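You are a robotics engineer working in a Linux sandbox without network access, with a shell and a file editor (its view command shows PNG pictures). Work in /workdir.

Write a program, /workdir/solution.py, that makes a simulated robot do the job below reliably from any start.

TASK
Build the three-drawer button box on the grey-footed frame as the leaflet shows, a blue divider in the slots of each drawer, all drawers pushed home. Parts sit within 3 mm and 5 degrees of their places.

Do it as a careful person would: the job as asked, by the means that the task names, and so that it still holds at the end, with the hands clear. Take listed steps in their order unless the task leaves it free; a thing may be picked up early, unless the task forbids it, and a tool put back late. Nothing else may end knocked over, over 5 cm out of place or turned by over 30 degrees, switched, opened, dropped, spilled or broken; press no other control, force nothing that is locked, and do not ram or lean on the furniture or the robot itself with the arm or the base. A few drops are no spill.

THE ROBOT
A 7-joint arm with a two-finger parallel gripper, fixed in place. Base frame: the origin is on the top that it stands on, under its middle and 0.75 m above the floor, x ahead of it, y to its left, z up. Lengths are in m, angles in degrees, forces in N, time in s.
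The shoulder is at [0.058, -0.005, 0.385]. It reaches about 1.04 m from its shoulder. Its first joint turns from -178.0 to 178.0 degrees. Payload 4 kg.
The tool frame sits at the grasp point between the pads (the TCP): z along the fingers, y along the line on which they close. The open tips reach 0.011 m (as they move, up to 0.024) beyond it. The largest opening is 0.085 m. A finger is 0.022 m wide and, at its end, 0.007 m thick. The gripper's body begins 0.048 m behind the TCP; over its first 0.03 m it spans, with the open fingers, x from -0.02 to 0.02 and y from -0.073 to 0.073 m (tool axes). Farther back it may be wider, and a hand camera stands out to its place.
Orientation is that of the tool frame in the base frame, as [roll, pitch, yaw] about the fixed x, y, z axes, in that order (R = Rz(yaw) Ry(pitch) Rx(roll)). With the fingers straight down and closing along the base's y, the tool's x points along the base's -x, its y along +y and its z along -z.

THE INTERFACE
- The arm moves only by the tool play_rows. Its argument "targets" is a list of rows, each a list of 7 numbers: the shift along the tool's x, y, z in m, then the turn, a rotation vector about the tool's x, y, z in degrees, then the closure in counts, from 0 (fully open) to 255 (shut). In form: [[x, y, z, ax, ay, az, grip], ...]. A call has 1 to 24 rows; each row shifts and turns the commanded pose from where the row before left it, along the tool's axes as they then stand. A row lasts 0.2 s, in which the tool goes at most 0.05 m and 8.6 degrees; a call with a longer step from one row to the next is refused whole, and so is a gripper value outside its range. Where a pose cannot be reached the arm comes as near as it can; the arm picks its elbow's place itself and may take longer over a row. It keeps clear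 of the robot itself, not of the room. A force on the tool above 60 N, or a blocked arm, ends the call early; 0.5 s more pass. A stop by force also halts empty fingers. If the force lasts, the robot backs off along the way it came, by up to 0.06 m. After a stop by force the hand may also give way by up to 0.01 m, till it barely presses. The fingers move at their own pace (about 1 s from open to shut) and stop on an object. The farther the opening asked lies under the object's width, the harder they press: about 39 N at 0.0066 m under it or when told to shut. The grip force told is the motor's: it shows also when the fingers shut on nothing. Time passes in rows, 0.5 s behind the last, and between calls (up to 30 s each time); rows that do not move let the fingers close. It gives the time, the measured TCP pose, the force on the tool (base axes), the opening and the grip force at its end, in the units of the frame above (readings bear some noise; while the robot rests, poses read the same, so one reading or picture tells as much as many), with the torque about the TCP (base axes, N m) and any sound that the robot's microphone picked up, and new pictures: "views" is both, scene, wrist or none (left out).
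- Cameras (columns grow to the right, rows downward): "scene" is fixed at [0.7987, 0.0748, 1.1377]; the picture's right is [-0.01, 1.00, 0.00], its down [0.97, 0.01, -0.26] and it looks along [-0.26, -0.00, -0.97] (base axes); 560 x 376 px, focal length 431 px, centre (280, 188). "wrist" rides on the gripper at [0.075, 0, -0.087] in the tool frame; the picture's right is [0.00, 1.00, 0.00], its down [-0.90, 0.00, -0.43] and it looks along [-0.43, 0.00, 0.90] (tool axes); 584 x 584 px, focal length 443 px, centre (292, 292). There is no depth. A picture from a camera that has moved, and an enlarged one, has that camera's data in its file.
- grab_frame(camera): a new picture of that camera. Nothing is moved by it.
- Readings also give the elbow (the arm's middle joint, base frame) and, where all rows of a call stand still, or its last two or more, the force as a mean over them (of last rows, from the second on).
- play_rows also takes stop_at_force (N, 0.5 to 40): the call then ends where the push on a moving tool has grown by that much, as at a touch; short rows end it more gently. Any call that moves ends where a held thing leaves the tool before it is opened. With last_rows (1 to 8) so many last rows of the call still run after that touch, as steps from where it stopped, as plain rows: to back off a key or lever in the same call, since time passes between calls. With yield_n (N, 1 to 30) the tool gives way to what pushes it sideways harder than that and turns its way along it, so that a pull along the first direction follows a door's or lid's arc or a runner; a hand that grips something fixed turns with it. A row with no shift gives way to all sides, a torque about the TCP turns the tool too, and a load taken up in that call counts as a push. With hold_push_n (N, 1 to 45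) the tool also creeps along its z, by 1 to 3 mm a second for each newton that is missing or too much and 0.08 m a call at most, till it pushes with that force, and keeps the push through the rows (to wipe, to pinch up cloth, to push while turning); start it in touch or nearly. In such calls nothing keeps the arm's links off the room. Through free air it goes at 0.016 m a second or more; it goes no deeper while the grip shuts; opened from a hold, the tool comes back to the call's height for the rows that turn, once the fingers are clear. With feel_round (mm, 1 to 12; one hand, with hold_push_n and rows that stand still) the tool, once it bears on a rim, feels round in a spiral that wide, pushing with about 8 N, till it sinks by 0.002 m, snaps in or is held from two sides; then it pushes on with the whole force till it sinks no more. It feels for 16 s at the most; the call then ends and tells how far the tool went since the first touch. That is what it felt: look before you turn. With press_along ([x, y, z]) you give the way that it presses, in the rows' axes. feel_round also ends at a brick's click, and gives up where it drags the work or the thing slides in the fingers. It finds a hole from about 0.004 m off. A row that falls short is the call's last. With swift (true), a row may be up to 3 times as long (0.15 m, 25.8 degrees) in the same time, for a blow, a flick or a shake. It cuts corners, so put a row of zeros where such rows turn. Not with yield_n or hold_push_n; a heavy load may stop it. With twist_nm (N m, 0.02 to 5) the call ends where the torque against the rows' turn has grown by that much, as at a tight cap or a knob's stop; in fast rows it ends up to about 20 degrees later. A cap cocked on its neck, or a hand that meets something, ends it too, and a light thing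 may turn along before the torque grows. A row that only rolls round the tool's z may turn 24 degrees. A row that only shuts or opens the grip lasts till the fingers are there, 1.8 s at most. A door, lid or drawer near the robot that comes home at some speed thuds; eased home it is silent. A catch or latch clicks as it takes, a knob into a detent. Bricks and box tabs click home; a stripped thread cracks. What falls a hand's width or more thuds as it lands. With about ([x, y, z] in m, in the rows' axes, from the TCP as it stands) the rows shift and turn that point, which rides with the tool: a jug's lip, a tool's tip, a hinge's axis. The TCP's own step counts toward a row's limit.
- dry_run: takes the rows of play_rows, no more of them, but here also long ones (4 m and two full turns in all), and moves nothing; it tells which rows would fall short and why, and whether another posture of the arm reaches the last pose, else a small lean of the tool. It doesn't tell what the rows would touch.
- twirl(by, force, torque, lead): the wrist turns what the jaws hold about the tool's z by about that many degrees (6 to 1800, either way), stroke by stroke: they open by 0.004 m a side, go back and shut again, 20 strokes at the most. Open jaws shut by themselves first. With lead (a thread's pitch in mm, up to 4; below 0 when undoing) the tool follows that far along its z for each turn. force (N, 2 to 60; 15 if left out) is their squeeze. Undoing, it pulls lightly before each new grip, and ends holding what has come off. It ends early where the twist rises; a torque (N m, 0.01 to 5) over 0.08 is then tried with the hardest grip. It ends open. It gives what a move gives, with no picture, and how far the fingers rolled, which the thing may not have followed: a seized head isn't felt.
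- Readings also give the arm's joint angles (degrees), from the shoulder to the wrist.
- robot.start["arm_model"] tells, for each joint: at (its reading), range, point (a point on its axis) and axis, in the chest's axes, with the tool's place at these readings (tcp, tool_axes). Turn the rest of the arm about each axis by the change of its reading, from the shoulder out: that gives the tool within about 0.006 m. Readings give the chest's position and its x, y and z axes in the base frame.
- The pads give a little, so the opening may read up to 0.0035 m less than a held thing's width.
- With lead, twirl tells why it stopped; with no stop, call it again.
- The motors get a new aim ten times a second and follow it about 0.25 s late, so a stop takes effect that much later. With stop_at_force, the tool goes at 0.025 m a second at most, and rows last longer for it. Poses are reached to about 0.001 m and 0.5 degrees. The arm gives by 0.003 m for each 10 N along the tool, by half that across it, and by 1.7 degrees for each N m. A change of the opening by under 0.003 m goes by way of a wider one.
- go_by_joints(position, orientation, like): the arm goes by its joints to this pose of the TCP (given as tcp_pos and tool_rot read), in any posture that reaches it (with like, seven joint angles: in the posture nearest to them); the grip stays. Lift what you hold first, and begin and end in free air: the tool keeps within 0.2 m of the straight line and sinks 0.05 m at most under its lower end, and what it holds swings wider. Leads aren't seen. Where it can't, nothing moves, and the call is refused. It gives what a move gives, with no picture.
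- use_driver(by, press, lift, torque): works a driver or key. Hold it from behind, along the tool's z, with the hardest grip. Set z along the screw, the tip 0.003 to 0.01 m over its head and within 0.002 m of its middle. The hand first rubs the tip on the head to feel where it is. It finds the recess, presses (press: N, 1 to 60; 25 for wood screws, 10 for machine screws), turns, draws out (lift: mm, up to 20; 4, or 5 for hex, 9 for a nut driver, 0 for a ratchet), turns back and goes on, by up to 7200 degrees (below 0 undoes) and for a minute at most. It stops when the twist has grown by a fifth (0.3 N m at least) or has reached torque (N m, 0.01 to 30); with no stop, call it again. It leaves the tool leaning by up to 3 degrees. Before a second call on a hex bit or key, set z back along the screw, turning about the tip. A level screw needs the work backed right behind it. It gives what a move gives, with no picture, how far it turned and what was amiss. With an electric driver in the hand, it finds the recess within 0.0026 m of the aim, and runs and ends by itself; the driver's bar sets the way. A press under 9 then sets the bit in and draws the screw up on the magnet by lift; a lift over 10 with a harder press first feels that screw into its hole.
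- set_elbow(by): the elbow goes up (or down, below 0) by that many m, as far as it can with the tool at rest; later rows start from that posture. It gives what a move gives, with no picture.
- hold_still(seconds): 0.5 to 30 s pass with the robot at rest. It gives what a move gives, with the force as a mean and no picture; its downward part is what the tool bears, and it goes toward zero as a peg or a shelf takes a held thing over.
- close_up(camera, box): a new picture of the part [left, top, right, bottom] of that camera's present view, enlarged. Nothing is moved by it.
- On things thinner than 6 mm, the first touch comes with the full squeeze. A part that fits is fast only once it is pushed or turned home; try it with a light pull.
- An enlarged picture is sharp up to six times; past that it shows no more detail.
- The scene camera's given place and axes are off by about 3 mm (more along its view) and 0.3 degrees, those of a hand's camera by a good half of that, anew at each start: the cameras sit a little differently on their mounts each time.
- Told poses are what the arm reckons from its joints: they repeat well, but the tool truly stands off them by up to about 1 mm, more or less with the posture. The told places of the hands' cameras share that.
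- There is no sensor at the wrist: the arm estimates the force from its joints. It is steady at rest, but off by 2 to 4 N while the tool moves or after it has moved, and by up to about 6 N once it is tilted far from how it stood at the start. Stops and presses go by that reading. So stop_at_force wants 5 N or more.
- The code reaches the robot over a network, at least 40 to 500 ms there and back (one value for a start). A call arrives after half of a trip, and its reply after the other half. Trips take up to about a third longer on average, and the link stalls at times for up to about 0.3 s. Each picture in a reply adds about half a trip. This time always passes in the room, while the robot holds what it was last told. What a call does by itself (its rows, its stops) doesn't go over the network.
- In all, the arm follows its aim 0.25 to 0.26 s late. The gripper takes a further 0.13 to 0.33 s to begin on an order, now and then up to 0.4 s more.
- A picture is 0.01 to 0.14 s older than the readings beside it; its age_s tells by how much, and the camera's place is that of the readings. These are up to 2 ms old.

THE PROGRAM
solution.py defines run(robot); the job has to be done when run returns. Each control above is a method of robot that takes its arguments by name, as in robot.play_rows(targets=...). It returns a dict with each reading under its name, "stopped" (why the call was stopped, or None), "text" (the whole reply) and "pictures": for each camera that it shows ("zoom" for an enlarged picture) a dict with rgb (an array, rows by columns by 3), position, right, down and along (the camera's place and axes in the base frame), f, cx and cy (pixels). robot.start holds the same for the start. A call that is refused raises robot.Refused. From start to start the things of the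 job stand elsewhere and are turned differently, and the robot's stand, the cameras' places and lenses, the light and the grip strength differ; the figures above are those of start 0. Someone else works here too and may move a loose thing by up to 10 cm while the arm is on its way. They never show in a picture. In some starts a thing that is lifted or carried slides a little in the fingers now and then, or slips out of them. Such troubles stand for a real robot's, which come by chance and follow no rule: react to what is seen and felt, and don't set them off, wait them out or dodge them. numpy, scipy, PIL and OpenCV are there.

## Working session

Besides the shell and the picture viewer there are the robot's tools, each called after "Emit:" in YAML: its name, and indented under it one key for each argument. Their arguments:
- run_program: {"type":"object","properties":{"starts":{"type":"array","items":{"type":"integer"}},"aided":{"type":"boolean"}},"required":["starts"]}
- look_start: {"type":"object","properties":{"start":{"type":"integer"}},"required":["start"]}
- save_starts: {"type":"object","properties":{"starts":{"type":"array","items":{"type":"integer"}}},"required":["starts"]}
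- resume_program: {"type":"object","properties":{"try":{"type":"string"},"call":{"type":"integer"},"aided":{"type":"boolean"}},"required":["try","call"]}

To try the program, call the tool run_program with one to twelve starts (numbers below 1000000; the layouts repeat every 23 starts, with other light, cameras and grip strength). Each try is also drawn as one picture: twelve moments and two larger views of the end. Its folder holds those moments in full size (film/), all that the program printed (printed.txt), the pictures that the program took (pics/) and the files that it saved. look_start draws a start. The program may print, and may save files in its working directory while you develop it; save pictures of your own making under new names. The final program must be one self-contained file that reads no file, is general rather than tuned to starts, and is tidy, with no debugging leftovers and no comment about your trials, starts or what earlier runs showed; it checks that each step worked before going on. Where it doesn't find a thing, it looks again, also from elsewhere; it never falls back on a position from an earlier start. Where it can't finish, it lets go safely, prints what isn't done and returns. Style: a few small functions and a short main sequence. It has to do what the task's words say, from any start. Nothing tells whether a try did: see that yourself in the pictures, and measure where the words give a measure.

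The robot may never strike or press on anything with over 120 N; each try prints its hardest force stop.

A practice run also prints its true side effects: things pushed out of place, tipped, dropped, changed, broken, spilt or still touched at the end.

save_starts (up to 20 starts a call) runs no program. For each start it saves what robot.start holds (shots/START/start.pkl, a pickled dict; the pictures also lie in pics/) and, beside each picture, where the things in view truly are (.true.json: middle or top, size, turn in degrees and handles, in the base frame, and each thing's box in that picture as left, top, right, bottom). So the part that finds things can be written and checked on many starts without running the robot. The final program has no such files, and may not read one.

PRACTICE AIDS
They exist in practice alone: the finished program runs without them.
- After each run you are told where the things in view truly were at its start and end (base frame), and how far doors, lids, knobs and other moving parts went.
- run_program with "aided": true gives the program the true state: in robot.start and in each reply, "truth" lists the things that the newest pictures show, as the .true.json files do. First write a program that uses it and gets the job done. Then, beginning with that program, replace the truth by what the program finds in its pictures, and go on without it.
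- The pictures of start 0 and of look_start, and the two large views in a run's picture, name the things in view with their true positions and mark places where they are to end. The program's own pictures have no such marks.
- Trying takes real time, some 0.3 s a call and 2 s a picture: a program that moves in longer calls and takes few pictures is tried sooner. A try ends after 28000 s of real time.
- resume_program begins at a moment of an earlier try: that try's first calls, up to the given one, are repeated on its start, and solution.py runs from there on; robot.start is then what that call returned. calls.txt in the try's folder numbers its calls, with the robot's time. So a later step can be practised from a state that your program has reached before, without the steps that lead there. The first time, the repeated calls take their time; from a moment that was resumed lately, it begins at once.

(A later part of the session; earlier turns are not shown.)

Emit:
run_program:
  starts: [120,121,122,123,124,125,126,127,128,129,130,131]

```text
start 120: the program ran to its end; ended at 564 s after 304 calls; force stops 0; side effects: none; picture: runs/051_start120/film.png
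truly, at the start (base frame, m): grey-footed drawer frame middle [0.36, 0.121, 0.033], turned 37.0 degrees; white drawer frame middle [0.221, -0.052, 0.029], turned 43.0 degrees; white drawer frame middle [0.373, -0.113, 0.029], turned 137.0 degrees; white top tray middle [0.266, -0.25, 0.013], turned 126.0 degrees; frosted drawer middle [0.512, 0.248, 0.022], turned -98.0 degrees; blue divider middle [0.606, 0.32, 0.025], turned 45.0 degrees; frosted drawer middle [0.548, -0.028, 0.022], turned -33.0 degrees; blue divider middle [0.634, 0.349, 0.025], turned 45.0 degrees; frosted drawer middle [0.814, 0.335, 0.022], turned 135.0 degrees; blue divider middle [0.662, 0.377, 0.025], turned 45.0 degrees; leaflet middle [0.311, 0.396, 0.133], turned 36.0 degrees
truly, at the end (base frame, m): grey-footed drawer frame middle [0.359, 0.123, 0.033], turned 37.0 degrees; white drawer frame middle [0.36, 0.122, 0.137], turned 37.0 degrees; white drawer frame middle [0.36, 0.121, 0.087], turned 37.0 degrees; white top tray middle [0.36, 0.122, 0.171], turned -143.0 degrees; frosted drawer middle [0.366, 0.113, 0.084], turned 37.0 degrees; frosted drawer middle [0.367, 0.113, 0.034], turned 37.0 degrees; frosted drawer middle [0.366, 0.114, 0.134], turned 37.0 degrees; blue divider middle [0.361, 0.121, 0.134], turned -143.0 degrees; leaflet middle [0.311, 0.396, 0.133], turned 36.0 degrees
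Step 3: the frame has moved in the fingers
Step 7: stopped in row 7: the held thing left the tool; the commanded pose is now the measured one

start 121: the program ran to its end; ended at 446 s after 231 calls; force stops 0; side effects: none; picture: runs/051_start121/film.png
truly, at the start (base frame, m): grey-footed drawer frame middle [0.386, 0.148, 0.033], turned 132.0 degrees; white drawer frame middle [0.268, 0.005, 0.029], turned 48.0 degrees; white drawer frame middle [0.401, -0.147, 0.029], turned 118.0 degrees; white top tray middle [0.21, -0.254, 0.013], turned 65.0 degrees; frosted drawer middle [0.542, 0.224, 0.022], turned 118.0 degrees; blue divider middle [0.606, 0.32, 0.025], turned 45.0 degrees; frosted drawer middle [0.523, -0.034, 0.022], turned -152.0 degrees; blue divider middle [0.634, 0.349, 0.025], turned 45.0 degrees; frosted drawer middle [0.773, 0.25, 0.022], turned 169.0 degrees; blue divider middle [0.662, 0.377, 0.025], turned 45.0 degrees; leaflet middle [0.288, 0.431, 0.133], turned 44.0 degrees
truly, at the end (base frame, m): grey-footed drawer frame middle [0.386, 0.148, 0.033], turned 132.0 degrees; white drawer frame middle [0.268, 0.006, 0.029], turned 48.0 degrees; white drawer frame middle [0.401, -0.147, 0.029], turned 118.0 degrees; white top tray middle [0.21, -0.254, 0.013], turned 65.0 degrees; frosted drawer middle [0.542, 0.224, 0.022], turned 118.0 degrees; blue divider middle [0.606, 0.32, 0.025], turned 45.0 degrees; frosted drawer middle [0.522, -0.035, 0.022], turned -153.0 degrees; blue divider middle [0.634, 0.349, 0.025], turned 45.0 degrees; frosted drawer middle [0.773, 0.25, 0.022], turned 169.0 degrees; blue divider middle [0.662, 0.377, 0.025], turned 45.0 degrees
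Step 1: the drawer did not go home
Step 1: the base is not where it was
Not done: drawer, divider, frame, drawer, divider, frame, drawer, divider, tray

start 122: the program ran to its end; ended at 516 s after 262 calls; force stops 0; side effects: none; picture: runs/051_start122/film.png
truly, at the start (base frame, m): grey-footed drawer frame middle [0.439, 0.035, 0.033], turned -118.0 degrees; white drawer frame middle [0.282, 0.152, 0.029], turned -84.0 degrees; white drawer frame middle [0.306, -0.125, 0.029], turned 128.0 degrees; white top tray middle [0.109, -0.225, 0.013], turned 85.0 degrees; frosted drawer middle [0.4, 0.283, 0.022], turned 54.0 degrees; blue divider middle [0.535, 0.391, 0.025], turned 45.0 degrees; frosted drawer middle [0.629, 0.177, 0.022], turned 82.0 degrees; blue divider middle [0.563, 0.419, 0.025], turned 45.0 degrees; frosted drawer middle [0.757, 0.387, 0.022], turned -27.0 degrees; blue divider middle [0.592, 0.448, 0.025], turned 45.0 degrees; leaflet middle [0.29, 0.519, 0.133], turned 42.0 degrees
truly, at the end (base frame, m): grey-footed drawer frame middle [0.44, 0.033, 0.033], turned -118.0 degrees; white drawer frame middle [0.439, 0.035, 0.137], turned -118.0 degrees; white drawer frame middle [0.438, 0.034, 0.087], turned -118.0 degrees; white top tray middle [0.438, 0.034, 0.171], turned -118.0 degrees; frosted drawer middle [0.429, 0.039, 0.084], turned -118.0 degrees; frosted drawer middle [0.43, 0.04, 0.134], turned -118.0 degrees

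start 123: the program ran to its end; ended at 437 s after 250 calls; force stops 0; side effects: none; picture: runs/051_start123/film.png
truly, at the start (base frame, m): grey-footed drawer frame middle [0.537, 0.243, 0.033], turned -172.0 degrees; white drawer frame middle [0.767, 0.118, 0.029], turned 156.0 degrees; white drawer frame middle [0.569, 0.411, 0.029], turned -81.0 degrees; white top tray middle [0.794, 0.375, 0.013], turned -138.0 degrees; frosted drawer middle [0.37, 0.176, 0.022], turned 90.0 degrees; blue divider middle [0.245, 0.202, 0.025], turned 180.0 degrees; frosted drawer middle [0.35, 0.372, 0.022], turned -68.0 degrees; blue divider middle [0.205, 0.202, 0.025], turned 180.0 degrees; frosted drawer middle [0.096, 0.368, 0.022], turned -75.0 degrees; blue divider middle [0.165, 0.202, 0.025], turned 180.0 degrees
truly, at the end (base frame, m): grey-footed drawer frame middle [0.537, 0.242, 0.033], turned -172.0 degrees; white drawer frame middle [0.537, 0.244, 0.087], turned -172.0 degrees; white drawer frame middle [0.537, 0.244, 0.137], turned -172.0 degrees; white top tray middle [0.537, 0.244, 0.171], turned -172.0 degrees; frosted drawer middle [0.536, 0.254, 0.134], turned -172.0 degrees; blue divider middle [0.536, 0.244, 0.034], turned 8.0 degrees; frosted drawer middle [0.534, 0.254, 0.034], turned -172.0 degrees; blue divider middle [0.538, 0.244, 0.084], turned -172.0 degrees; frosted drawer middle [0.536, 0.254, 0.084], turned -172.0 degrees; blue divider middle [0.537, 0.244, 0.134], turned -172.0 degrees; leaflet middle [0.414, -0.067, 0.133], turned -168.0 degrees

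start 124: the program ran to its end; ended at 684 s after 348 calls; force stops 0; side effects: none; picture: runs/051_start124/film.png
truly, at the start (base frame, m): grey-footed drawer frame middle [0.275, 0.317, 0.033], turned -72.0 degrees; white drawer frame middle [0.266, 0.133, 0.029], turned -10.0 degrees; white drawer frame middle [0.452, 0.216, 0.029], turned 101.0 degrees; white top tray middle [0.29, -0.051, 0.013], turned 68.0 degrees; frosted drawer middle [0.266, 0.503, 0.022], turned 111.0 degrees; blue divider middle [0.252, 0.655, 0.025], turned 90.0 degrees; frosted drawer middle [0.44, 0.515, 0.022], turned -18.0 degrees; blue divider middle [0.252, 0.695, 0.025], turned 90.0 degrees; frosted drawer middle [0.394, 0.743, 0.022], turned -9.0 degrees; blue divider middle [0.252, 0.735, 0.025], turned 90.0 degrees
truly, at the end (base frame, m): grey-footed drawer frame middle [0.277, 0.318, 0.033], turned -72.0 degrees; white drawer frame middle [0.276, 0.317, 0.137], turned -72.0 degrees; white drawer frame middle [0.275, 0.317, 0.087], turned -72.0 degrees; white top tray middle [0.29, -0.051, 0.013], turned 68.0 degrees; frosted drawer middle [0.266, 0.313, 0.084], turned -72.0 degrees; frosted drawer middle [0.266, 0.314, 0.134], turned -72.0 degrees; blue divider middle [0.249, 0.772, 0.002], turned -94.0 degrees; leaflet middle [0.022, 0.611, 0.133], turned 99.0 degrees
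Step 1: stopped in row 8: the held thing left the tool; the commanded pose is now the measured one
Step 4: the drawer has moved in the fingers
Step 6: the frame has moved in the fingers
Step 8: stopped in row 4: the held thing left the tool; the commanded pose is now the measured one
No divider can be taken as things lie
No divider can be taken as things lie
Step 8: the divider is out of reach
No divider can be taken as things lie
Step 8: the divider is out of reach
No divider can be taken as things lie
Step 8: the divider is out of reach
No divider can be taken as things lie
Step 8: the divider is out of reach
No divider can be taken as things lie
Step 8: the divider is out of reach
No divider can be taken as things lie
Step 8: the divider is out of reach
No divider can be taken as things lie
Step 8: the divider is out of reach
Not done: divider, tray

start 125: the program ran to its end; ended at 612 s after 275 calls; force stops 0; side effects: none; picture: runs/051_start125/film.png
truly, at the start (base frame, m): grey-footed drawer frame middle [0.38, 0.095, 0.033], turned 18.0 degrees; white drawer frame middle [0.241, -0.051, 0.029], turned 62.0 degrees; white drawer frame middle [0.443, -0.124, 0.029], turned 54.0 degrees; white top tray middle [0.126, -0.308, 0.013], turned -107.0 degrees; frosted drawer middle [0.494, 0.222, 0.022], turned 40.0 degrees; blue divider middle [0.606, 0.32, 0.025], turned 45.0 degrees; frosted drawer middle [0.563, 0.005, 0.022], turned -160.0 degrees; blue divider middle [0.634, 0.349, 0.025], turned 45.0 degrees; frosted drawer middle [0.724, 0.214, 0.022], turned -53.0 degrees; blue divider middle [0.662, 0.377, 0.025], turned 45.0 degrees; leaflet middle [0.396, 0.413, 0.133], turned 47.0 degrees
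truly, at the end (base frame, m): grey-footed drawer frame middle [0.379, 0.097, 0.033], turned 17.0 degrees; white drawer frame middle [0.38, 0.096, 0.137], turned 17.0 degrees; white drawer frame middle [0.379, 0.096, 0.087], turned 17.0 degrees; white top tray middle [0.38, 0.096, 0.171], turned 17.0 degrees; frosted drawer middle [0.382, 0.086, 0.084], turned 17.0 degrees; frosted drawer middle [0.382, 0.086, 0.134], turned 17.0 degrees; frosted drawer middle [0.383, 0.085, 0.034], turned 17.0 degrees; leaflet middle [0.396, 0.413, 0.133], turned 47.0 degrees
Step 4: the drawer is not where it was

start 126: the program ran to its end; ended at 699 s after 347 calls; force stops 0; side effects: none; picture: runs/051_start126/film.png
truly, at the start (base frame, m): grey-footed drawer frame middle [0.616, 0.125, 0.033], turned 6.0 degrees; white drawer frame middle [0.824, 0.132, 0.029], turned 173.0 degrees; white drawer frame middle [0.693, 0.309, 0.029], turned -135.0 degrees; white top tray middle [0.951, 0.325, 0.013], turned -33.0 degrees; frosted drawer middle [0.436, 0.157, 0.022], turned 3.0 degrees; blue divider middle [0.295, 0.152, 0.025], turned -180.0 degrees; frosted drawer middle [0.485, 0.349, 0.022], turned -178.0 degrees; blue divider middle [0.255, 0.152, 0.025], turned -180.0 degrees; frosted drawer middle [0.257, 0.331, 0.022], turned 118.0 degrees; blue divider middle [0.215, 0.152, 0.025], turned -180.0 degrees; leaflet middle [0.515, -0.119, 0.133], turned -164.0 degrees
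truly, at the end (base frame, m): grey-footed drawer frame middle [0.616, 0.127, 0.033], turned 6.0 degrees; white drawer frame middle [0.617, 0.125, 0.137], turned 6.0 degrees; white drawer frame middle [0.617, 0.125, 0.087], turned 6.0 degrees; white top tray middle [0.617, 0.125, 0.171], turned -174.0 degrees; blue divider middle [0.618, 0.125, 0.134], turned 6.0 degrees; blue divider middle [0.617, 0.125, 0.084], turned 6.0 degrees; leaflet middle [0.515, -0.119, 0.133], turned -164.0 degrees
Step 1: stopped in row 12: the held thing left the tool; the commanded pose is now the measured one
Step 4: the drawer has moved in the fingers
Step 5: stopped in row 7: the held thing left the tool; the commanded pose is now the measured one

start 127: the program ran to its end; ended at 494 s after 276 calls; force stops 0; side effects: none; picture: runs/051_start127/film.png
truly, at the start (base frame, m): grey-footed drawer frame middle [0.4, 0.295, 0.033], turned 99.0 degrees; white drawer frame middle [0.2, 0.078, 0.029], turned 102.0 degrees; white drawer frame middle [0.393, 0.099, 0.029], turned 178.0 degrees; white top tray middle [0.428, -0.111, 0.013], turned -63.0 degrees; frosted drawer middle [0.256, 0.485, 0.022], turned 90.0 degrees; blue divider middle [0.252, 0.605, 0.025], turned 90.0 degrees; frosted drawer middle [0.425, 0.482, 0.022], turned 177.0 degrees; blue divider middle [0.252, 0.645, 0.025], turned 90.0 degrees; frosted drawer middle [0.416, 0.7, 0.022], turned 154.0 degrees; blue divider middle [0.252, 0.685, 0.025], turned 90.0 degrees; leaflet middle [0.048, 0.455, 0.133], turned 98.0 degrees
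truly, at the end (base frame, m): grey-footed drawer frame middle [0.398, 0.295, 0.033], turned 99.0 degrees; white drawer frame middle [0.4, 0.296, 0.137], turned 99.0 degrees; white drawer frame middle [0.4, 0.296, 0.087], turned 99.0 degrees; white top tray middle [0.399, 0.296, 0.171], turned 99.0 degrees; frosted drawer middle [0.41, 0.297, 0.084], turned 99.0 degrees; blue divider middle [0.401, 0.295, 0.034], turned 99.0 degrees; frosted drawer middle [0.41, 0.297, 0.034], turned 99.0 degrees; blue divider middle [0.4, 0.296, 0.084], turned -81.0 degrees; frosted drawer middle [0.41, 0.297, 0.134], turned 99.0 degrees; blue divider middle [0.4, 0.296, 0.134], turned 99.0 degrees

start 128: the program ran to its end; ended at 545 s after 288 calls; force stops 0; side effects: none; picture: runs/051_start128/film.png
truly, at the start (base frame, m): grey-footed drawer frame middle [0.383, 0.143, 0.033], turned -51.0 degrees; white drawer frame middle [0.297, 0.001, 0.029], turned 38.0 degrees; white drawer frame middle [0.448, -0.086, 0.029], turned -148.0 degrees; white top tray middle [0.155, -0.174, 0.013], turned -146.0 degrees; frosted drawer middle [0.49, 0.309, 0.022], turned 145.0 degrees; blue divider middle [0.606, 0.32, 0.025], turned 45.0 degrees; frosted drawer middle [0.594, 0.098, 0.022], turned -163.0 degrees; blue divider middle [0.634, 0.349, 0.025], turned 45.0 degrees; frosted drawer middle [0.768, 0.216, 0.022], turned 59.0 degrees; blue divider middle [0.662, 0.377, 0.025], turned 45.0 degrees; leaflet middle [0.282, 0.361, 0.133], turned 43.0 degrees
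truly, at the end (base frame, m): grey-footed drawer frame middle [0.385, 0.143, 0.033], turned -51.0 degrees; white drawer frame middle [0.384, 0.142, 0.087], turned -51.0 degrees; white drawer frame middle [0.384, 0.142, 0.137], turned -51.0 degrees; white top tray middle [0.383, 0.142, 0.171], turned -51.0 degrees; frosted drawer middle [0.375, 0.136, 0.134], turned -51.0 degrees; leaflet middle [0.282, 0.361, 0.133], turned 43.0 degrees

start 129: the program ran to its end; ended at 694 s after 333 calls; force stops 0; side effects: none; picture: runs/051_start129/film.png
truly, at the start (base frame, m): grey-footed drawer frame middle [0.256, 0.29, 0.033], turned -104.0 degrees; white drawer frame middle [0.227, 0.08, 0.029], turned 76.0 degrees; white drawer frame middle [0.44, 0.237, 0.029], turned -15.0 degrees; white top tray middle [0.465, -0.052, 0.013], turned 94.0 degrees; frosted drawer middle [0.273, 0.492, 0.022], turned -70.0 degrees; blue divider middle [0.252, 0.605, 0.025], turned 90.0 degrees; frosted drawer middle [0.455, 0.573, 0.022], turned -83.0 degrees; blue divider middle [0.252, 0.645, 0.025], turned 90.0 degrees; frosted drawer middle [0.215, 0.789, 0.022], turned -53.0 degrees; blue divider middle [0.252, 0.685, 0.025], turned 90.0 degrees
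truly, at the end (base frame, m): grey-footed drawer frame middle [0.258, 0.29, 0.033], turned -103.0 degrees; white drawer frame middle [0.256, 0.29, 0.137], turned -103.0 degrees; white drawer frame middle [0.256, 0.29, 0.087], turned -103.0 degrees; white top tray middle [0.256, 0.289, 0.171], turned -104.0 degrees; frosted drawer middle [0.246, 0.292, 0.134], turned -104.0 degrees; leaflet middle [-0.008, 0.458, 0.133], turned 77.0 degrees
Step 1: stopped in row 7: the held thing left the tool; the commanded pose is now the measured one
Step 1: the drawer has moved in the fingers
Step 6: the frame has moved in the fingers
Step 9: stopped in row 12: the held thing left the tool; the commanded pose is now the measured one

start 130: the program ran to its end; ended at 533 s after 290 calls; force stops 0; side effects: none; picture: runs/051_start130/film.png
truly, at the start (base frame, m): grey-footed drawer frame middle [0.345, 0.058, 0.033], turned 152.0 degrees; white drawer frame middle [0.515, -0.043, 0.029], turned 29.0 degrees; white drawer frame middle [0.351, -0.185, 0.029], turned 45.0 degrees; white top tray middle [0.145, -0.27, 0.013], turned -92.0 degrees; frosted drawer middle [0.527, 0.213, 0.022], turned 60.0 degrees; blue divider middle [0.606, 0.32, 0.025], turned 45.0 degrees; frosted drawer middle [0.683, 0.114, 0.022], turned -15.0 degrees; blue divider middle [0.634, 0.349, 0.025], turned 45.0 degrees; frosted drawer middle [0.82, 0.35, 0.022], turned 47.0 degrees; blue divider middle [0.662, 0.377, 0.025], turned 45.0 degrees
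truly, at the end (base frame, m): grey-footed drawer frame middle [0.344, 0.056, 0.033], turned 152.0 degrees; white drawer frame middle [0.345, 0.057, 0.087], turned 152.0 degrees; white drawer frame middle [0.345, 0.057, 0.137], turned 152.0 degrees; white top tray middle [0.345, 0.057, 0.171], turned -28.0 degrees; frosted drawer middle [0.349, 0.066, 0.034], turned 152.0 degrees; blue divider middle [0.345, 0.058, 0.034], turned 152.0 degrees; frosted drawer middle [0.351, 0.065, 0.134], turned 152.0 degrees; leaflet middle [0.367, 0.419, 0.133], turned 38.0 degrees
Step 3: the fingers did not close on the frame as they should

start 131: the program ran to its end; ended at 509 s after 279 calls; force stops 0; side effects: none; picture: runs/051_start131/film.png
truly, at the start (base frame, m): grey-footed drawer frame middle [0.531, 0.178, 0.033], turned 10.0 degrees; white drawer frame middle [0.723, 0.218, 0.029], turned 74.0 degrees; white drawer frame middle [0.658, 0.386, 0.029], turned -177.0 degrees; white top tray middle [0.936, 0.2, 0.013], turned -140.0 degrees; frosted drawer middle [0.347, 0.193, 0.022], turned 179.0 degrees; blue divider middle [0.245, 0.202, 0.025], turned 180.0 degrees; frosted drawer middle [0.45, 0.365, 0.022], turned 28.0 degrees; blue divider middle [0.205, 0.202, 0.025], turned 180.0 degrees; frosted drawer middle [0.146, 0.36, 0.022], turned 137.0 degrees; blue divider middle [0.165, 0.202, 0.025], turned 180.0 degrees; leaflet middle [0.454, -0.037, 0.133], turned 174.0 degrees
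truly, at the end (base frame, m): grey-footed drawer frame middle [0.531, 0.181, 0.033], turned 10.0 degrees; white drawer frame middle [0.531, 0.179, 0.137], turned 10.0 degrees; white drawer frame middle [0.531, 0.179, 0.087], turned 10.0 degrees; white top tray middle [0.531, 0.18, 0.171], turned -170.0 degrees; frosted drawer middle [0.534, 0.17, 0.134], turned 10.0 degrees; blue divider middle [0.531, 0.179, 0.084], turned 10.0 degrees; blue divider middle [0.532, 0.178, 0.034], turned -170.0 degrees; frosted drawer middle [0.533, 0.169, 0.034], turned 10.0 degrees; blue divider middle [0.532, 0.179, 0.134], turned -170.0 degrees; leaflet middle [0.454, -0.037, 0.133], turned 174.0 degrees
Step 3: the frame did not go home
```

```bash
cd /workdir && cut -c1-220 runs/051_start121/dbg.txt | head -150
```

```text
[   0.0 c0] attempt 0 drawer
[   0.0 c0] survey {'drawer': 3, 'divider': 3, 'frame': 2, 'tray': 1, 0: 1}
[   0.0 c0] park (0, 25)
[   9.9 c3]    v1 find_leaflet leaflet share 1.00 n 232 d [-6.5  5.2  6. ] [0.01, 0.49, 0.69] [343.8 359.    2.6] yaw 45.35 tilt -0.77,-28.63
[   9.9 c4]    v2 identify drawer share 0.93 surplus 208 blue 0.00 n 459 [767.6 238.1   3.3] yaw 168.99 tilt 0.36,0.25
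[   9.9 c5]    v3 identify tray share 0.97 surplus 200 blue 0.00 n 394 [ 202.7 -260.8    5.6] yaw -114.70 tilt 0.35,-0.35
[   9.9 c6]    v4 identify drawer share 0.92 surplus 189 blue 0.00 n 449 [529.3 215.6   3.5] yaw 118.42 tilt 0.35,0.39
[   9.9 c7]    v5 identify drawer share 0.98 surplus 245 blue 0.00 n 472 [522.9 -46.2   4.9] yaw -152.29 tilt 0.24,-0.20
[   9.9 c8]    v6 identify frame share 0.92 surplus 188 blue 0.00 n 409 [ 397.6 -150.7    6.7] yaw 118.08 tilt 0.09,0.30
[   9.9 c8]    v6 has_foot None
[   9.9 c9]    v7 identify frame share 0.95 surplus 196 blue 0.00 n 419 [261.5   0.5   4.7] yaw 48.09 tilt -0.37,0.15
[   9.9 c9]    v7 has_foot True
[   9.9 c9]    v7 identify 0 share 0.78 surplus 150 blue 0.00 n 509 [264.5   1.2   6.6] yaw 48.09 tilt -0.30,0.11
[   9.9 c10]    v8 identify tray share 0.45 surplus 6 blue 0.00 n 397 [400.  464.3  -0.1] yaw -136.18 tilt -0.25,-0.15
[   9.9 c11]    v9 identify 0 share 0.85 surplus 197 blue 0.00 n 502 [381.3 144.5  12.1] yaw 132.21 tilt 0.15,0.55
[   9.9 c11]    v9 has_foot True
[   9.9 c11]    v9 identify 0 share 0.85 surplus 196 blue 0.00 n 502 [381.3 144.5  12.1] yaw 132.21 tilt 0.15,0.54
[   9.9 c12]    v10 identify tray share 0.37 surplus -20 blue 0.02 n 393 [169.4 281.2  -1.2] yaw 44.64 tilt 0.14,-0.34
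[   9.9 c13]    v11 identify frame share 0.42 surplus -38 blue 0.00 n 388 [ -83.  -150.7   -0.9] yaw 14.81 tilt 0.14,-0.01
[   9.9 c13]    v11 has_foot False
[   9.9 c13]    v11 identify frame share 0.40 surplus -50 blue 0.00 n 385 [ -86.4 -151.7    0.5] yaw 14.75 tilt 0.05,-0.04
[   9.9 c14]    v12 identify frame share 0.42 surplus -44 blue 0.00 n 320 [50.3 -5.1 -0.1] yaw -42.31 tilt -0.04,0.07
[   9.9 c14]    v12 has_foot False
[   9.9 c14]    v12 identify frame share 0.41 surplus -44 blue 0.00 n 338 [38.3  5.2  0.2] yaw -156.58 tilt 0.02,0.02
[   9.9 c15]    v13 identify tray share 0.49 surplus 19 blue 0.00 n 396 [302.9 404.3   1.4] yaw 43.59 tilt 0.39,0.16
[   9.9 c16]    v14 identify full rack share 0.97 surplus 242 blue 0.38 n 464 [630.2 345.    3.9] yaw -134.95 tilt 0.25,-0.09
[  35.7 c18]    v16 identify 0 share 0.92 surplus 226 blue 0.00 n 484 [386.6 148.5   7.5] yaw 132.07 tilt 0.09,0.09
[  35.7 c18]    v16 has_foot True
[  35.7 c18]    v16 identify 0 share 0.92 surplus 227 blue 0.00 n 484 [386.6 148.4   7.5] yaw 132.06 tilt 0.08,0.08
[  35.7 c19]    v17 identify frame share 0.91 surplus 148 blue 0.00 n 325 [ 399.8 -147.3   -0.8] yaw 117.98 tilt 0.01,0.12
[  35.7 c19]    v17 has_foot False
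[  35.7 c19]    v17 identify frame share 0.92 surplus 149 blue 0.00 n 325 [ 399.8 -147.3   -0.8] yaw 117.98 tilt 0.01,0.12
[  35.7 c20]    v18 identify 0 share 0.31 surplus -12 blue 0.00 n 77 [210.  306.6   8.1] yaw 43.88 tilt -0.02,-0.01
[  35.7 c20]    v18 has_foot None
[  35.7 c21]    v19 identify frame share 0.10 surplus -75 blue 0.00 n 258 [770.1  13.7   0. ] yaw 134.99 tilt -0.00,0.00
[  35.7 c21]    v19 has_foot False
[  35.7 c21]    v19 identify frame share 0.11 surplus -76 blue 0.00 n 263 [768.5  10.7  -0. ] yaw 45.00 tilt 0.00,0.00
[  35.7 c22]    v20 identify frame share 0.14 surplus -72 blue 0.00 n 278 [ 561.3 -195.2    0. ] yaw -44.97 tilt -0.00,-0.00
[  35.7 c22]    v20 has_foot False
[  35.7 c22]    v20 identify frame share 0.14 surplus -73 blue 0.00 n 278 [ 561.3 -195.2    0. ] yaw -44.98 tilt -0.01,-0.01
[  35.7 c22] park (-50, 35)
[  48.4 c24] REFUSED go_by_joints it found no way there; nothing moved
[  52.1 c26]    v21 find_leaflet leaflet share 1.00 n 232 d [-6.5  5.2  6. ] [0.02, 0.5, 0.7] [343.8 359.    2.6] yaw 45.36 tilt -0.78,-28.62
[  52.1 c27]    v22 identify tray share 0.44 surplus 3 blue 0.00 n 397 [400.  464.3  -0. ] yaw -136.15 tilt -0.25,-0.19
[  52.1 c28]    v23 identify 0 share 0.85 surplus 199 blue 0.00 n 502 [381.2 144.5  12. ] yaw 132.21 tilt 0.17,0.54
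[  52.1 c28]    v23 has_foot True
[  52.1 c28]    v23 identify 0 share 0.86 surplus 200 blue 0.00 n 502 [381.4 144.5  12.1] yaw 132.22 tilt 0.15,0.54
[  52.1 c29]    v24 identify drawer share 0.41 surplus -29 blue 0.02 n 405 [165.3 257.2  -1.8] yaw -45.31 tilt 0.20,-0.15
[  52.1 c30]    v25 identify frame share 0.37 surplus -48 blue 0.00 n 350 [ -78.4 -113.9    0.7] yaw -88.59 tilt 0.41,-0.05
[  52.1 c30]    v25 has_foot True
[  52.1 c30]    v25 identify 0 share 0.37 surplus -77 blue 0.00 n 501 [ -81.7 -111.5    6.3] yaw 179.47 tilt -0.05,-0.10
[  52.1 c31]    v26 identify tray share 0.39 surplus -40 blue 0.00 n 309 [94.3 -5.5  0.1] yaw -139.21 tilt -0.08,-0.05
[  52.1 c32]    v27 identify tray share 0.49 surplus 20 blue 0.00 n 396 [303.1 404.2   1.5] yaw 43.60 tilt 0.37,0.14
[  66.3 c34]    v29 identify tray share 0.52 surplus 5 blue 0.00 n 147 [ 163.7 -352.6   -0.7] yaw -114.78 tilt 0.02,-0.05
[  66.3 c35]    v30 identify tray share 0.26 surplus -64 blue 0.00 n 409 [ 349.  -433.2   -0.2] yaw -44.93 tilt -0.03,0.01
[  66.3 c36]    v31 identify 0 share 0.25 surplus -65 blue 0.00 n 400 [ 255.  -538.8    7.3] yaw -135.00 tilt 0.16,-0.07
[  66.3 c36]    v31 has_foot True
[  66.3 c36]    v31 identify 0 share 0.25 surplus -64 blue 0.00 n 400 [ 255.  -538.9    7.3] yaw -135.00 tilt 0.16,-0.07
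[  66.3 c37]    v32 identify 0 share 0.17 surplus -99 blue 0.00 n 404 [ 423.6 -265.1    8.4] yaw 118.00 tilt -0.03,-0.00
[  66.3 c37]    v32 has_foot None
[  66.3 c38]    v33 identify frame share 0.09 surplus -122 blue 0.00 n 395 [ 546.6 -235.8   -0.1] yaw 44.97 tilt -0.01,-0.00
[  66.3 c38]    v33 has_foot True
[  66.3 c38]    v33 identify 0 share 0.06 surplus -170 blue 0.00 n 486 [ 539.  -219.7    7.8] yaw -67.16 tilt 0.11,0.01
[  66.3 c38] park (50, 35)
[  83.4 c41]    v34 find_leaflet leaflet share 1.00 n 232 d [-6.5  5.1  6. ] [0.02, 0.5, 0.7] [343.9 359.    2.7] yaw 45.35 tilt -0.78,-28.62
[  83.4 c42]    v35 identify tray share 0.45 surplus 4 blue 0.00 n 397 [400.2 464.3   0.2] yaw -136.17 tilt -0.25,-0.17
[  83.4 c43]    v36 identify 0 share 0.86 surplus 202 blue 0.00 n 502 [381.1 144.5  11.9] yaw 132.21 tilt 0.16,0.55
[  83.4 c43]    v36 has_foot True
[  83.4 c43]    v36 identify 0 share 0.86 surplus 199 blue 0.00 n 502 [381.3 144.5  12.1] yaw 132.22 tilt 0.15,0.55
[  83.4 c44]    v37 identify tray share 0.37 surplus -21 blue 0.02 n 393 [169.6 281.2  -1.1] yaw 44.66 tilt 0.13,-0.30
[  83.4 c45]    v38 identify frame share 0.37 surplus -52 blue 0.00 n 387 [ -83.8 -150.9   -0.3] yaw 14.81 tilt 0.01,0.01
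[  83.4 c45]    v38 has_foot False
[  83.4 c45]    v38 identify frame share 0.39 surplus -47 blue 0.00 n 387 [ -83.7 -150.8   -0.6] yaw 14.83 tilt -0.02,0.05
[  83.4 c46]    v39 identify frame share 0.36 surplus -46 blue 0.00 n 324 [ 50.  -18.4   0.1] yaw -141.88 tilt 0.07,0.20
[  83.4 c46]    v39 has_foot False
[  83.4 c46]    v39 identify frame share 0.39 surplus -45 blue 0.00 n 339 [41.4 -5.9 -0.5] yaw -157.14 tilt 0.03,0.06
[  83.4 c47]    v40 identify tray share 0.48 surplus 14 blue 0.00 n 395 [299.8 403.2   0.9] yaw -136.66 tilt 0.21,-0.15
[  98.3 c49]    v42 identify 0 share 0.87 surplus 103 blue 0.00 n 256 [387.1 148.3   7.2] yaw 131.97 tilt 0.03,0.11
[  98.3 c49]    v42 has_foot None
[  98.3 c50]    v43 identify frame share 0.29 surplus -50 blue 0.01 n 403 [215.5 282.5  -0. ] yaw 41.88 tilt -0.02,0.05
[  98.3 c50]    v43 has_foot True
[  98.3 c50]    v43 identify 0 share 0.25 surplus -82 blue 0.01 n 494 [217.4 282.    7.1] yaw 44.35 tilt -0.01,-0.25
[  98.3 c51]    v44 identify frame share 0.25 surplus -63 blue 0.00 n 378 [469.5 542.    1.1] yaw 39.23 tilt 0.01,0.08
[  98.3 c51]    v44 has_foot True
[  98.3 c51]    v44 identify 0 share 0.21 surplus -103 blue 0.00 n 465 [460.  547.4   8.3] yaw 35.61 tilt -0.13,0.06
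[  98.3 c52]    v45 identify frame share 0.44 surplus 3 blue 0.01 n 373 [282.5 381.6  -0.1] yaw 131.16 tilt -0.03,-0.69
[  98.3 c52]    v45 has_foot False
[  98.3 c52]    v45 identify frame share 0.45 surplus 4 blue 0.01 n 420 [283.1 382.2  -0.6] yaw -49.12 tilt 0.08,-0.17
[  98.3 c53]    v46 identify frame share 0.39 surplus -20 blue 0.01 n 420 [417.3 648.4  -3.1] yaw 44.92 tilt 0.04,0.40
[  98.3 c53]    v46 has_foot True
[  98.3 c53]    v46 identify 0 share 0.31 surplus -66 blue 0.01 n 508 [431.8 663.3   5.5] yaw 44.95 tilt -0.04,0.20
[  98.3 c54]    v47 identify frame share 0.00 surplus -inf blue 0.00 n 10 [-121.5  302.1    0. ] yaw 42.81 tilt 0.00,0.00
[  98.3 c54]    v47 has_foot None
[  98.3 c55]    v48 identify drawer share 0.53 surplus 18 blue 0.00 n 186 [ 50.4 142.5  -1.3] yaw -0.12 tilt -0.30,-1.01
[  98.3 c55] park (0, 55)
[ 118.9 c58]    v49 find_leaflet leaflet share 1.00 n 232 d [-6.5  5.2  6. ] [0.02, 0.49, 0.7] [343.8 359.    2.6] yaw 45.36 tilt -0.78,-28.63
[ 118.9 c59]    v50 identify tray share 0.46 surplus 7 blue 0.00 n 397 [400.2 464.2   0.1] yaw -136.18 tilt -0.27,-0.16
[ 118.9 c60]    v51 identify 0 share 0.85 surplus 197 blue 0.00 n 502 [381.3 144.5  12.1] yaw 132.21 tilt 0.15,0.55
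[ 118.9 c60]    v51 has_foot True
[ 118.9 c60]    v51 identify 0 share 0.85 surplus 196 blue 0.00 n 502 [381.3 144.5  12.1] yaw 132.21 tilt 0.15,0.54
[ 118.9 c61]    v52 identify frame share 0.38 surplus -25 blue 0.01 n 422 [158.8 312.6   0.6] yaw 4.02 tilt -0.13,0.04
[ 118.9 c61]    v52 has_foot True
[ 118.9 c61]    v52 identify 0 share 0.38 surplus -32 blue 0.01 n 512 [149.  300.3   7. ] yaw -99.57 tilt -0.06,0.04
[ 118.9 c62]    v53 identify frame share 0.41 surplus -49 blue 0.00 n 400 [ -82.8 -150.7   -0.9] yaw 14.80 tilt 0.02,-0.06
[ 118.9 c62]    v53 has_foot False
[ 118.9 c62]    v53 identify frame share 0.42 surplus -44 blue 0.00 n 387 [ -85.2 -151.2    0.7] yaw 14.83 tilt -0.09,0.06
[ 118.9 c63]    v54 identify tray share 0.37 surplus -46 blue 0.00 n 312 [93.1 -3.5  0.6] yaw -141.32 tilt -0.11,-0.10
[ 118.9 c64]    v55 identify tray share 0.49 surplus 21 blue 0.00 n 396 [302.8 404.2   1.3] yaw 43.65 tilt 0.37,0.18
[ 134.0 c66]    v57 identify 0 share 0.94 surplus 199 blue 0.00 n 414 [387.1 148.9   7.6] yaw 132.05 tilt 0.13,-0.02
[ 134.0 c66]    v57 has_foot True
[ 134.0 c66]    v57 identify 0 share 0.94 surplus 198 blue 0.00 n 413 [387.1 148.9   7.6] yaw 132.05 tilt 0.13,-0.02
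[ 134.0 c67]    v58 identify drawer share 0.96 surplus 12 blue 0.00 n 23 [410.1 346.2   0. ] yaw 86.39 tilt -0.00,-0.00
[ 134.0 c68]    v59 identify tray share 0.28 surplus -69 blue 0.00 n 389 [958.2 486.7   1.5] yaw 134.99 tilt 0.03,0.29
[ 134.0 c69]    v60 identify frame share 0.21 surplus -61 blue 0.00 n 270 [1041.8  433.7   -0.2] yaw 135.19 tilt 0.22,-0.01
[ 134.0 c69]    v60 has_foot None
[ 134.0 c70]    v61 identify frame share 0.09 surplus -114 blue 0.00 n 371 [968.6 210.1  -0. ] yaw 45.02 tilt -0.01,0.01
[ 134.0 c70]    v61 has_foot True
[ 134.0 c70]    v61 identify 0 share 0.06 surplus -174 blue 0.00 n 524 [960.3 207.4   8. ] yaw 45.00 tilt -0.00,0.00
[ 134.0 c71]    v62 identify frame share 0.10 surplus -104 blue 0.00 n 348 [748.9  -9.7  -0. ] yaw 45.02 tilt 0.00,0.00
[ 134.0 c71]    v62 has_foot True
[ 134.0 c71]    v62 identify 0 share 0.07 surplus -139 blue 0.00 n 422 [760.8 -24.4   8. ] yaw -135.00 tilt 0.00,0.00
[ 134.0 c71] park (0, 0)
[ 154.0 c74]    v63 find_leaflet leaflet share 1.00 n 232 d [-6.5  5.2  6. ] [0.01, 0.49, 0.7] [343.8 359.    2.6] yaw 45.36 tilt -0.78,-28.63
[ 154.0 c75]    v64 identify tray share 0.45 surplus 7 blue 0.00 n 397 [400.2 464.2   0.1] yaw -136.20 tilt -0.27,-0.15
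[ 154.0 c76]    v65 identify 0 share 0.85 surplus 195 blue 0.00 n 502 [381.1 144.5  12. ] yaw 132.21 tilt 0.16,0.54
[ 154.0 c76]    v65 has_foot True
[ 154.0 c76]    v65 identify 0 share 0.84 surplus 193 blue 0.00 n 502 [381.3 144.5  12.1] yaw 132.21 tilt 0.15,0.54
[ 154.0 c77]    v66 identify tray share 0.36 surplus -24 blue 0.02 n 395 [174.3 279.5   1.4] yaw 43.80 tilt 0.24,0.25
[ 154.0 c78]    v67 identify frame share 0.35 surplus -54 blue 0.00 n 431 [ -86.6 -143.    -2. ] yaw 19.79 tilt 0.00,0.23
[ 154.0 c78]    v67 has_foot True
[ 154.0 c78]    v67 identify 0 share 0.38 surplus -80 blue 0.00 n 535 [ -78.7 -149.4    7.3] yaw 15.01 tilt -0.03,0.09
[ 154.0 c79]    v68 identify frame share 0.39 surplus -46 blue 0.00 n 328 [ 49.6 -20.4   0.6] yaw -144.65 tilt 0.01,0.01
[ 154.0 c79]    v68 has_foot False
[ 154.0 c79]    v68 identify frame share 0.39 surplus -44 blue 0.00 n 328 [ 49.3 -20.3   0.6] yaw -144.68 tilt 0.04,0.05
[ 154.0 c80]    v69 identify frame share 0.52 surplus -20 blue 0.00 n 417 [-57.  146.2  -0.7] yaw -179.58 tilt 0.07,0.24
[ 154.0 c80]    v69 has_foot False
[ 154.0 c80]    v69 identify frame share 0.58 surplus -7 blue 0.00 n 370 [-57.  146.4  -0.7] yaw 0.44 tilt -0.11,-0.31
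[ 169.6 c82]    v71 identify 0 share 0.95 surplus 232 blue 0.00 n 483 [386.5 148.6   7.5] yaw 132.09 tilt 0.15,0.13
[ 169.6 c82]    v71 has_foot True
[ 169.6 c82]    v71 identify 0 share 0.95 surplus 232 blue 0.00 n 483 [386.5 148.6   7.5] yaw 132.09 tilt 0.15,0.12
[ 169.6 c83]    v72 identify drawer share 0.41 surplus -15 blue 0.02 n 448 [196.5 302.1   0.4] yaw -135.68 tilt 0.01,0.08
[ 169.6 c84]    v73 identify 0 share 0.90 surplus 52 blue 0.00 n 114 [  56.8 -335.4    8. ] yaw -140.73 tilt -0.00,0.04
[ 169.6 c84]    v73 has_foot None
[ 169.6 c85]    v74 identify frame share 0.26 surplus -68 blue 0.00 n 399 [   5.1 -130.    -0.4] yaw 17.89 tilt -0.00,-0.23
[ 169.6 c85]    v74 has_foot False
[ 169.6 c85]    v74 identify frame share 0.26 surplus -72 blue 0.00 n 401 [  14.1 -126.8   -2.9] yaw 18.14 tilt 0.00,-0.11
[ 169.6 c86]    v75 identify frame share 0.27 surplus -77 blue 0.00 n 373 [ 46.9 -19.6  -0.8] yaw -92.15 tilt -0.08,-0.10
[ 169.6 c86]    v75 has_foot True
[ 169.6 c86]    v75 identify 0 share 0.23 surplus -125 blue 0.00 n 489 [ 51.  -11.3   7.9] yaw -80.13 tilt -0.04,-0.04
[ 169.6 c87]    v76 identify tray share 0.35 surplus -24 blue 0.00 n 312 [ -87.4 -159.8    0.2] yaw -162.22 tilt 0.06,0.25
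```

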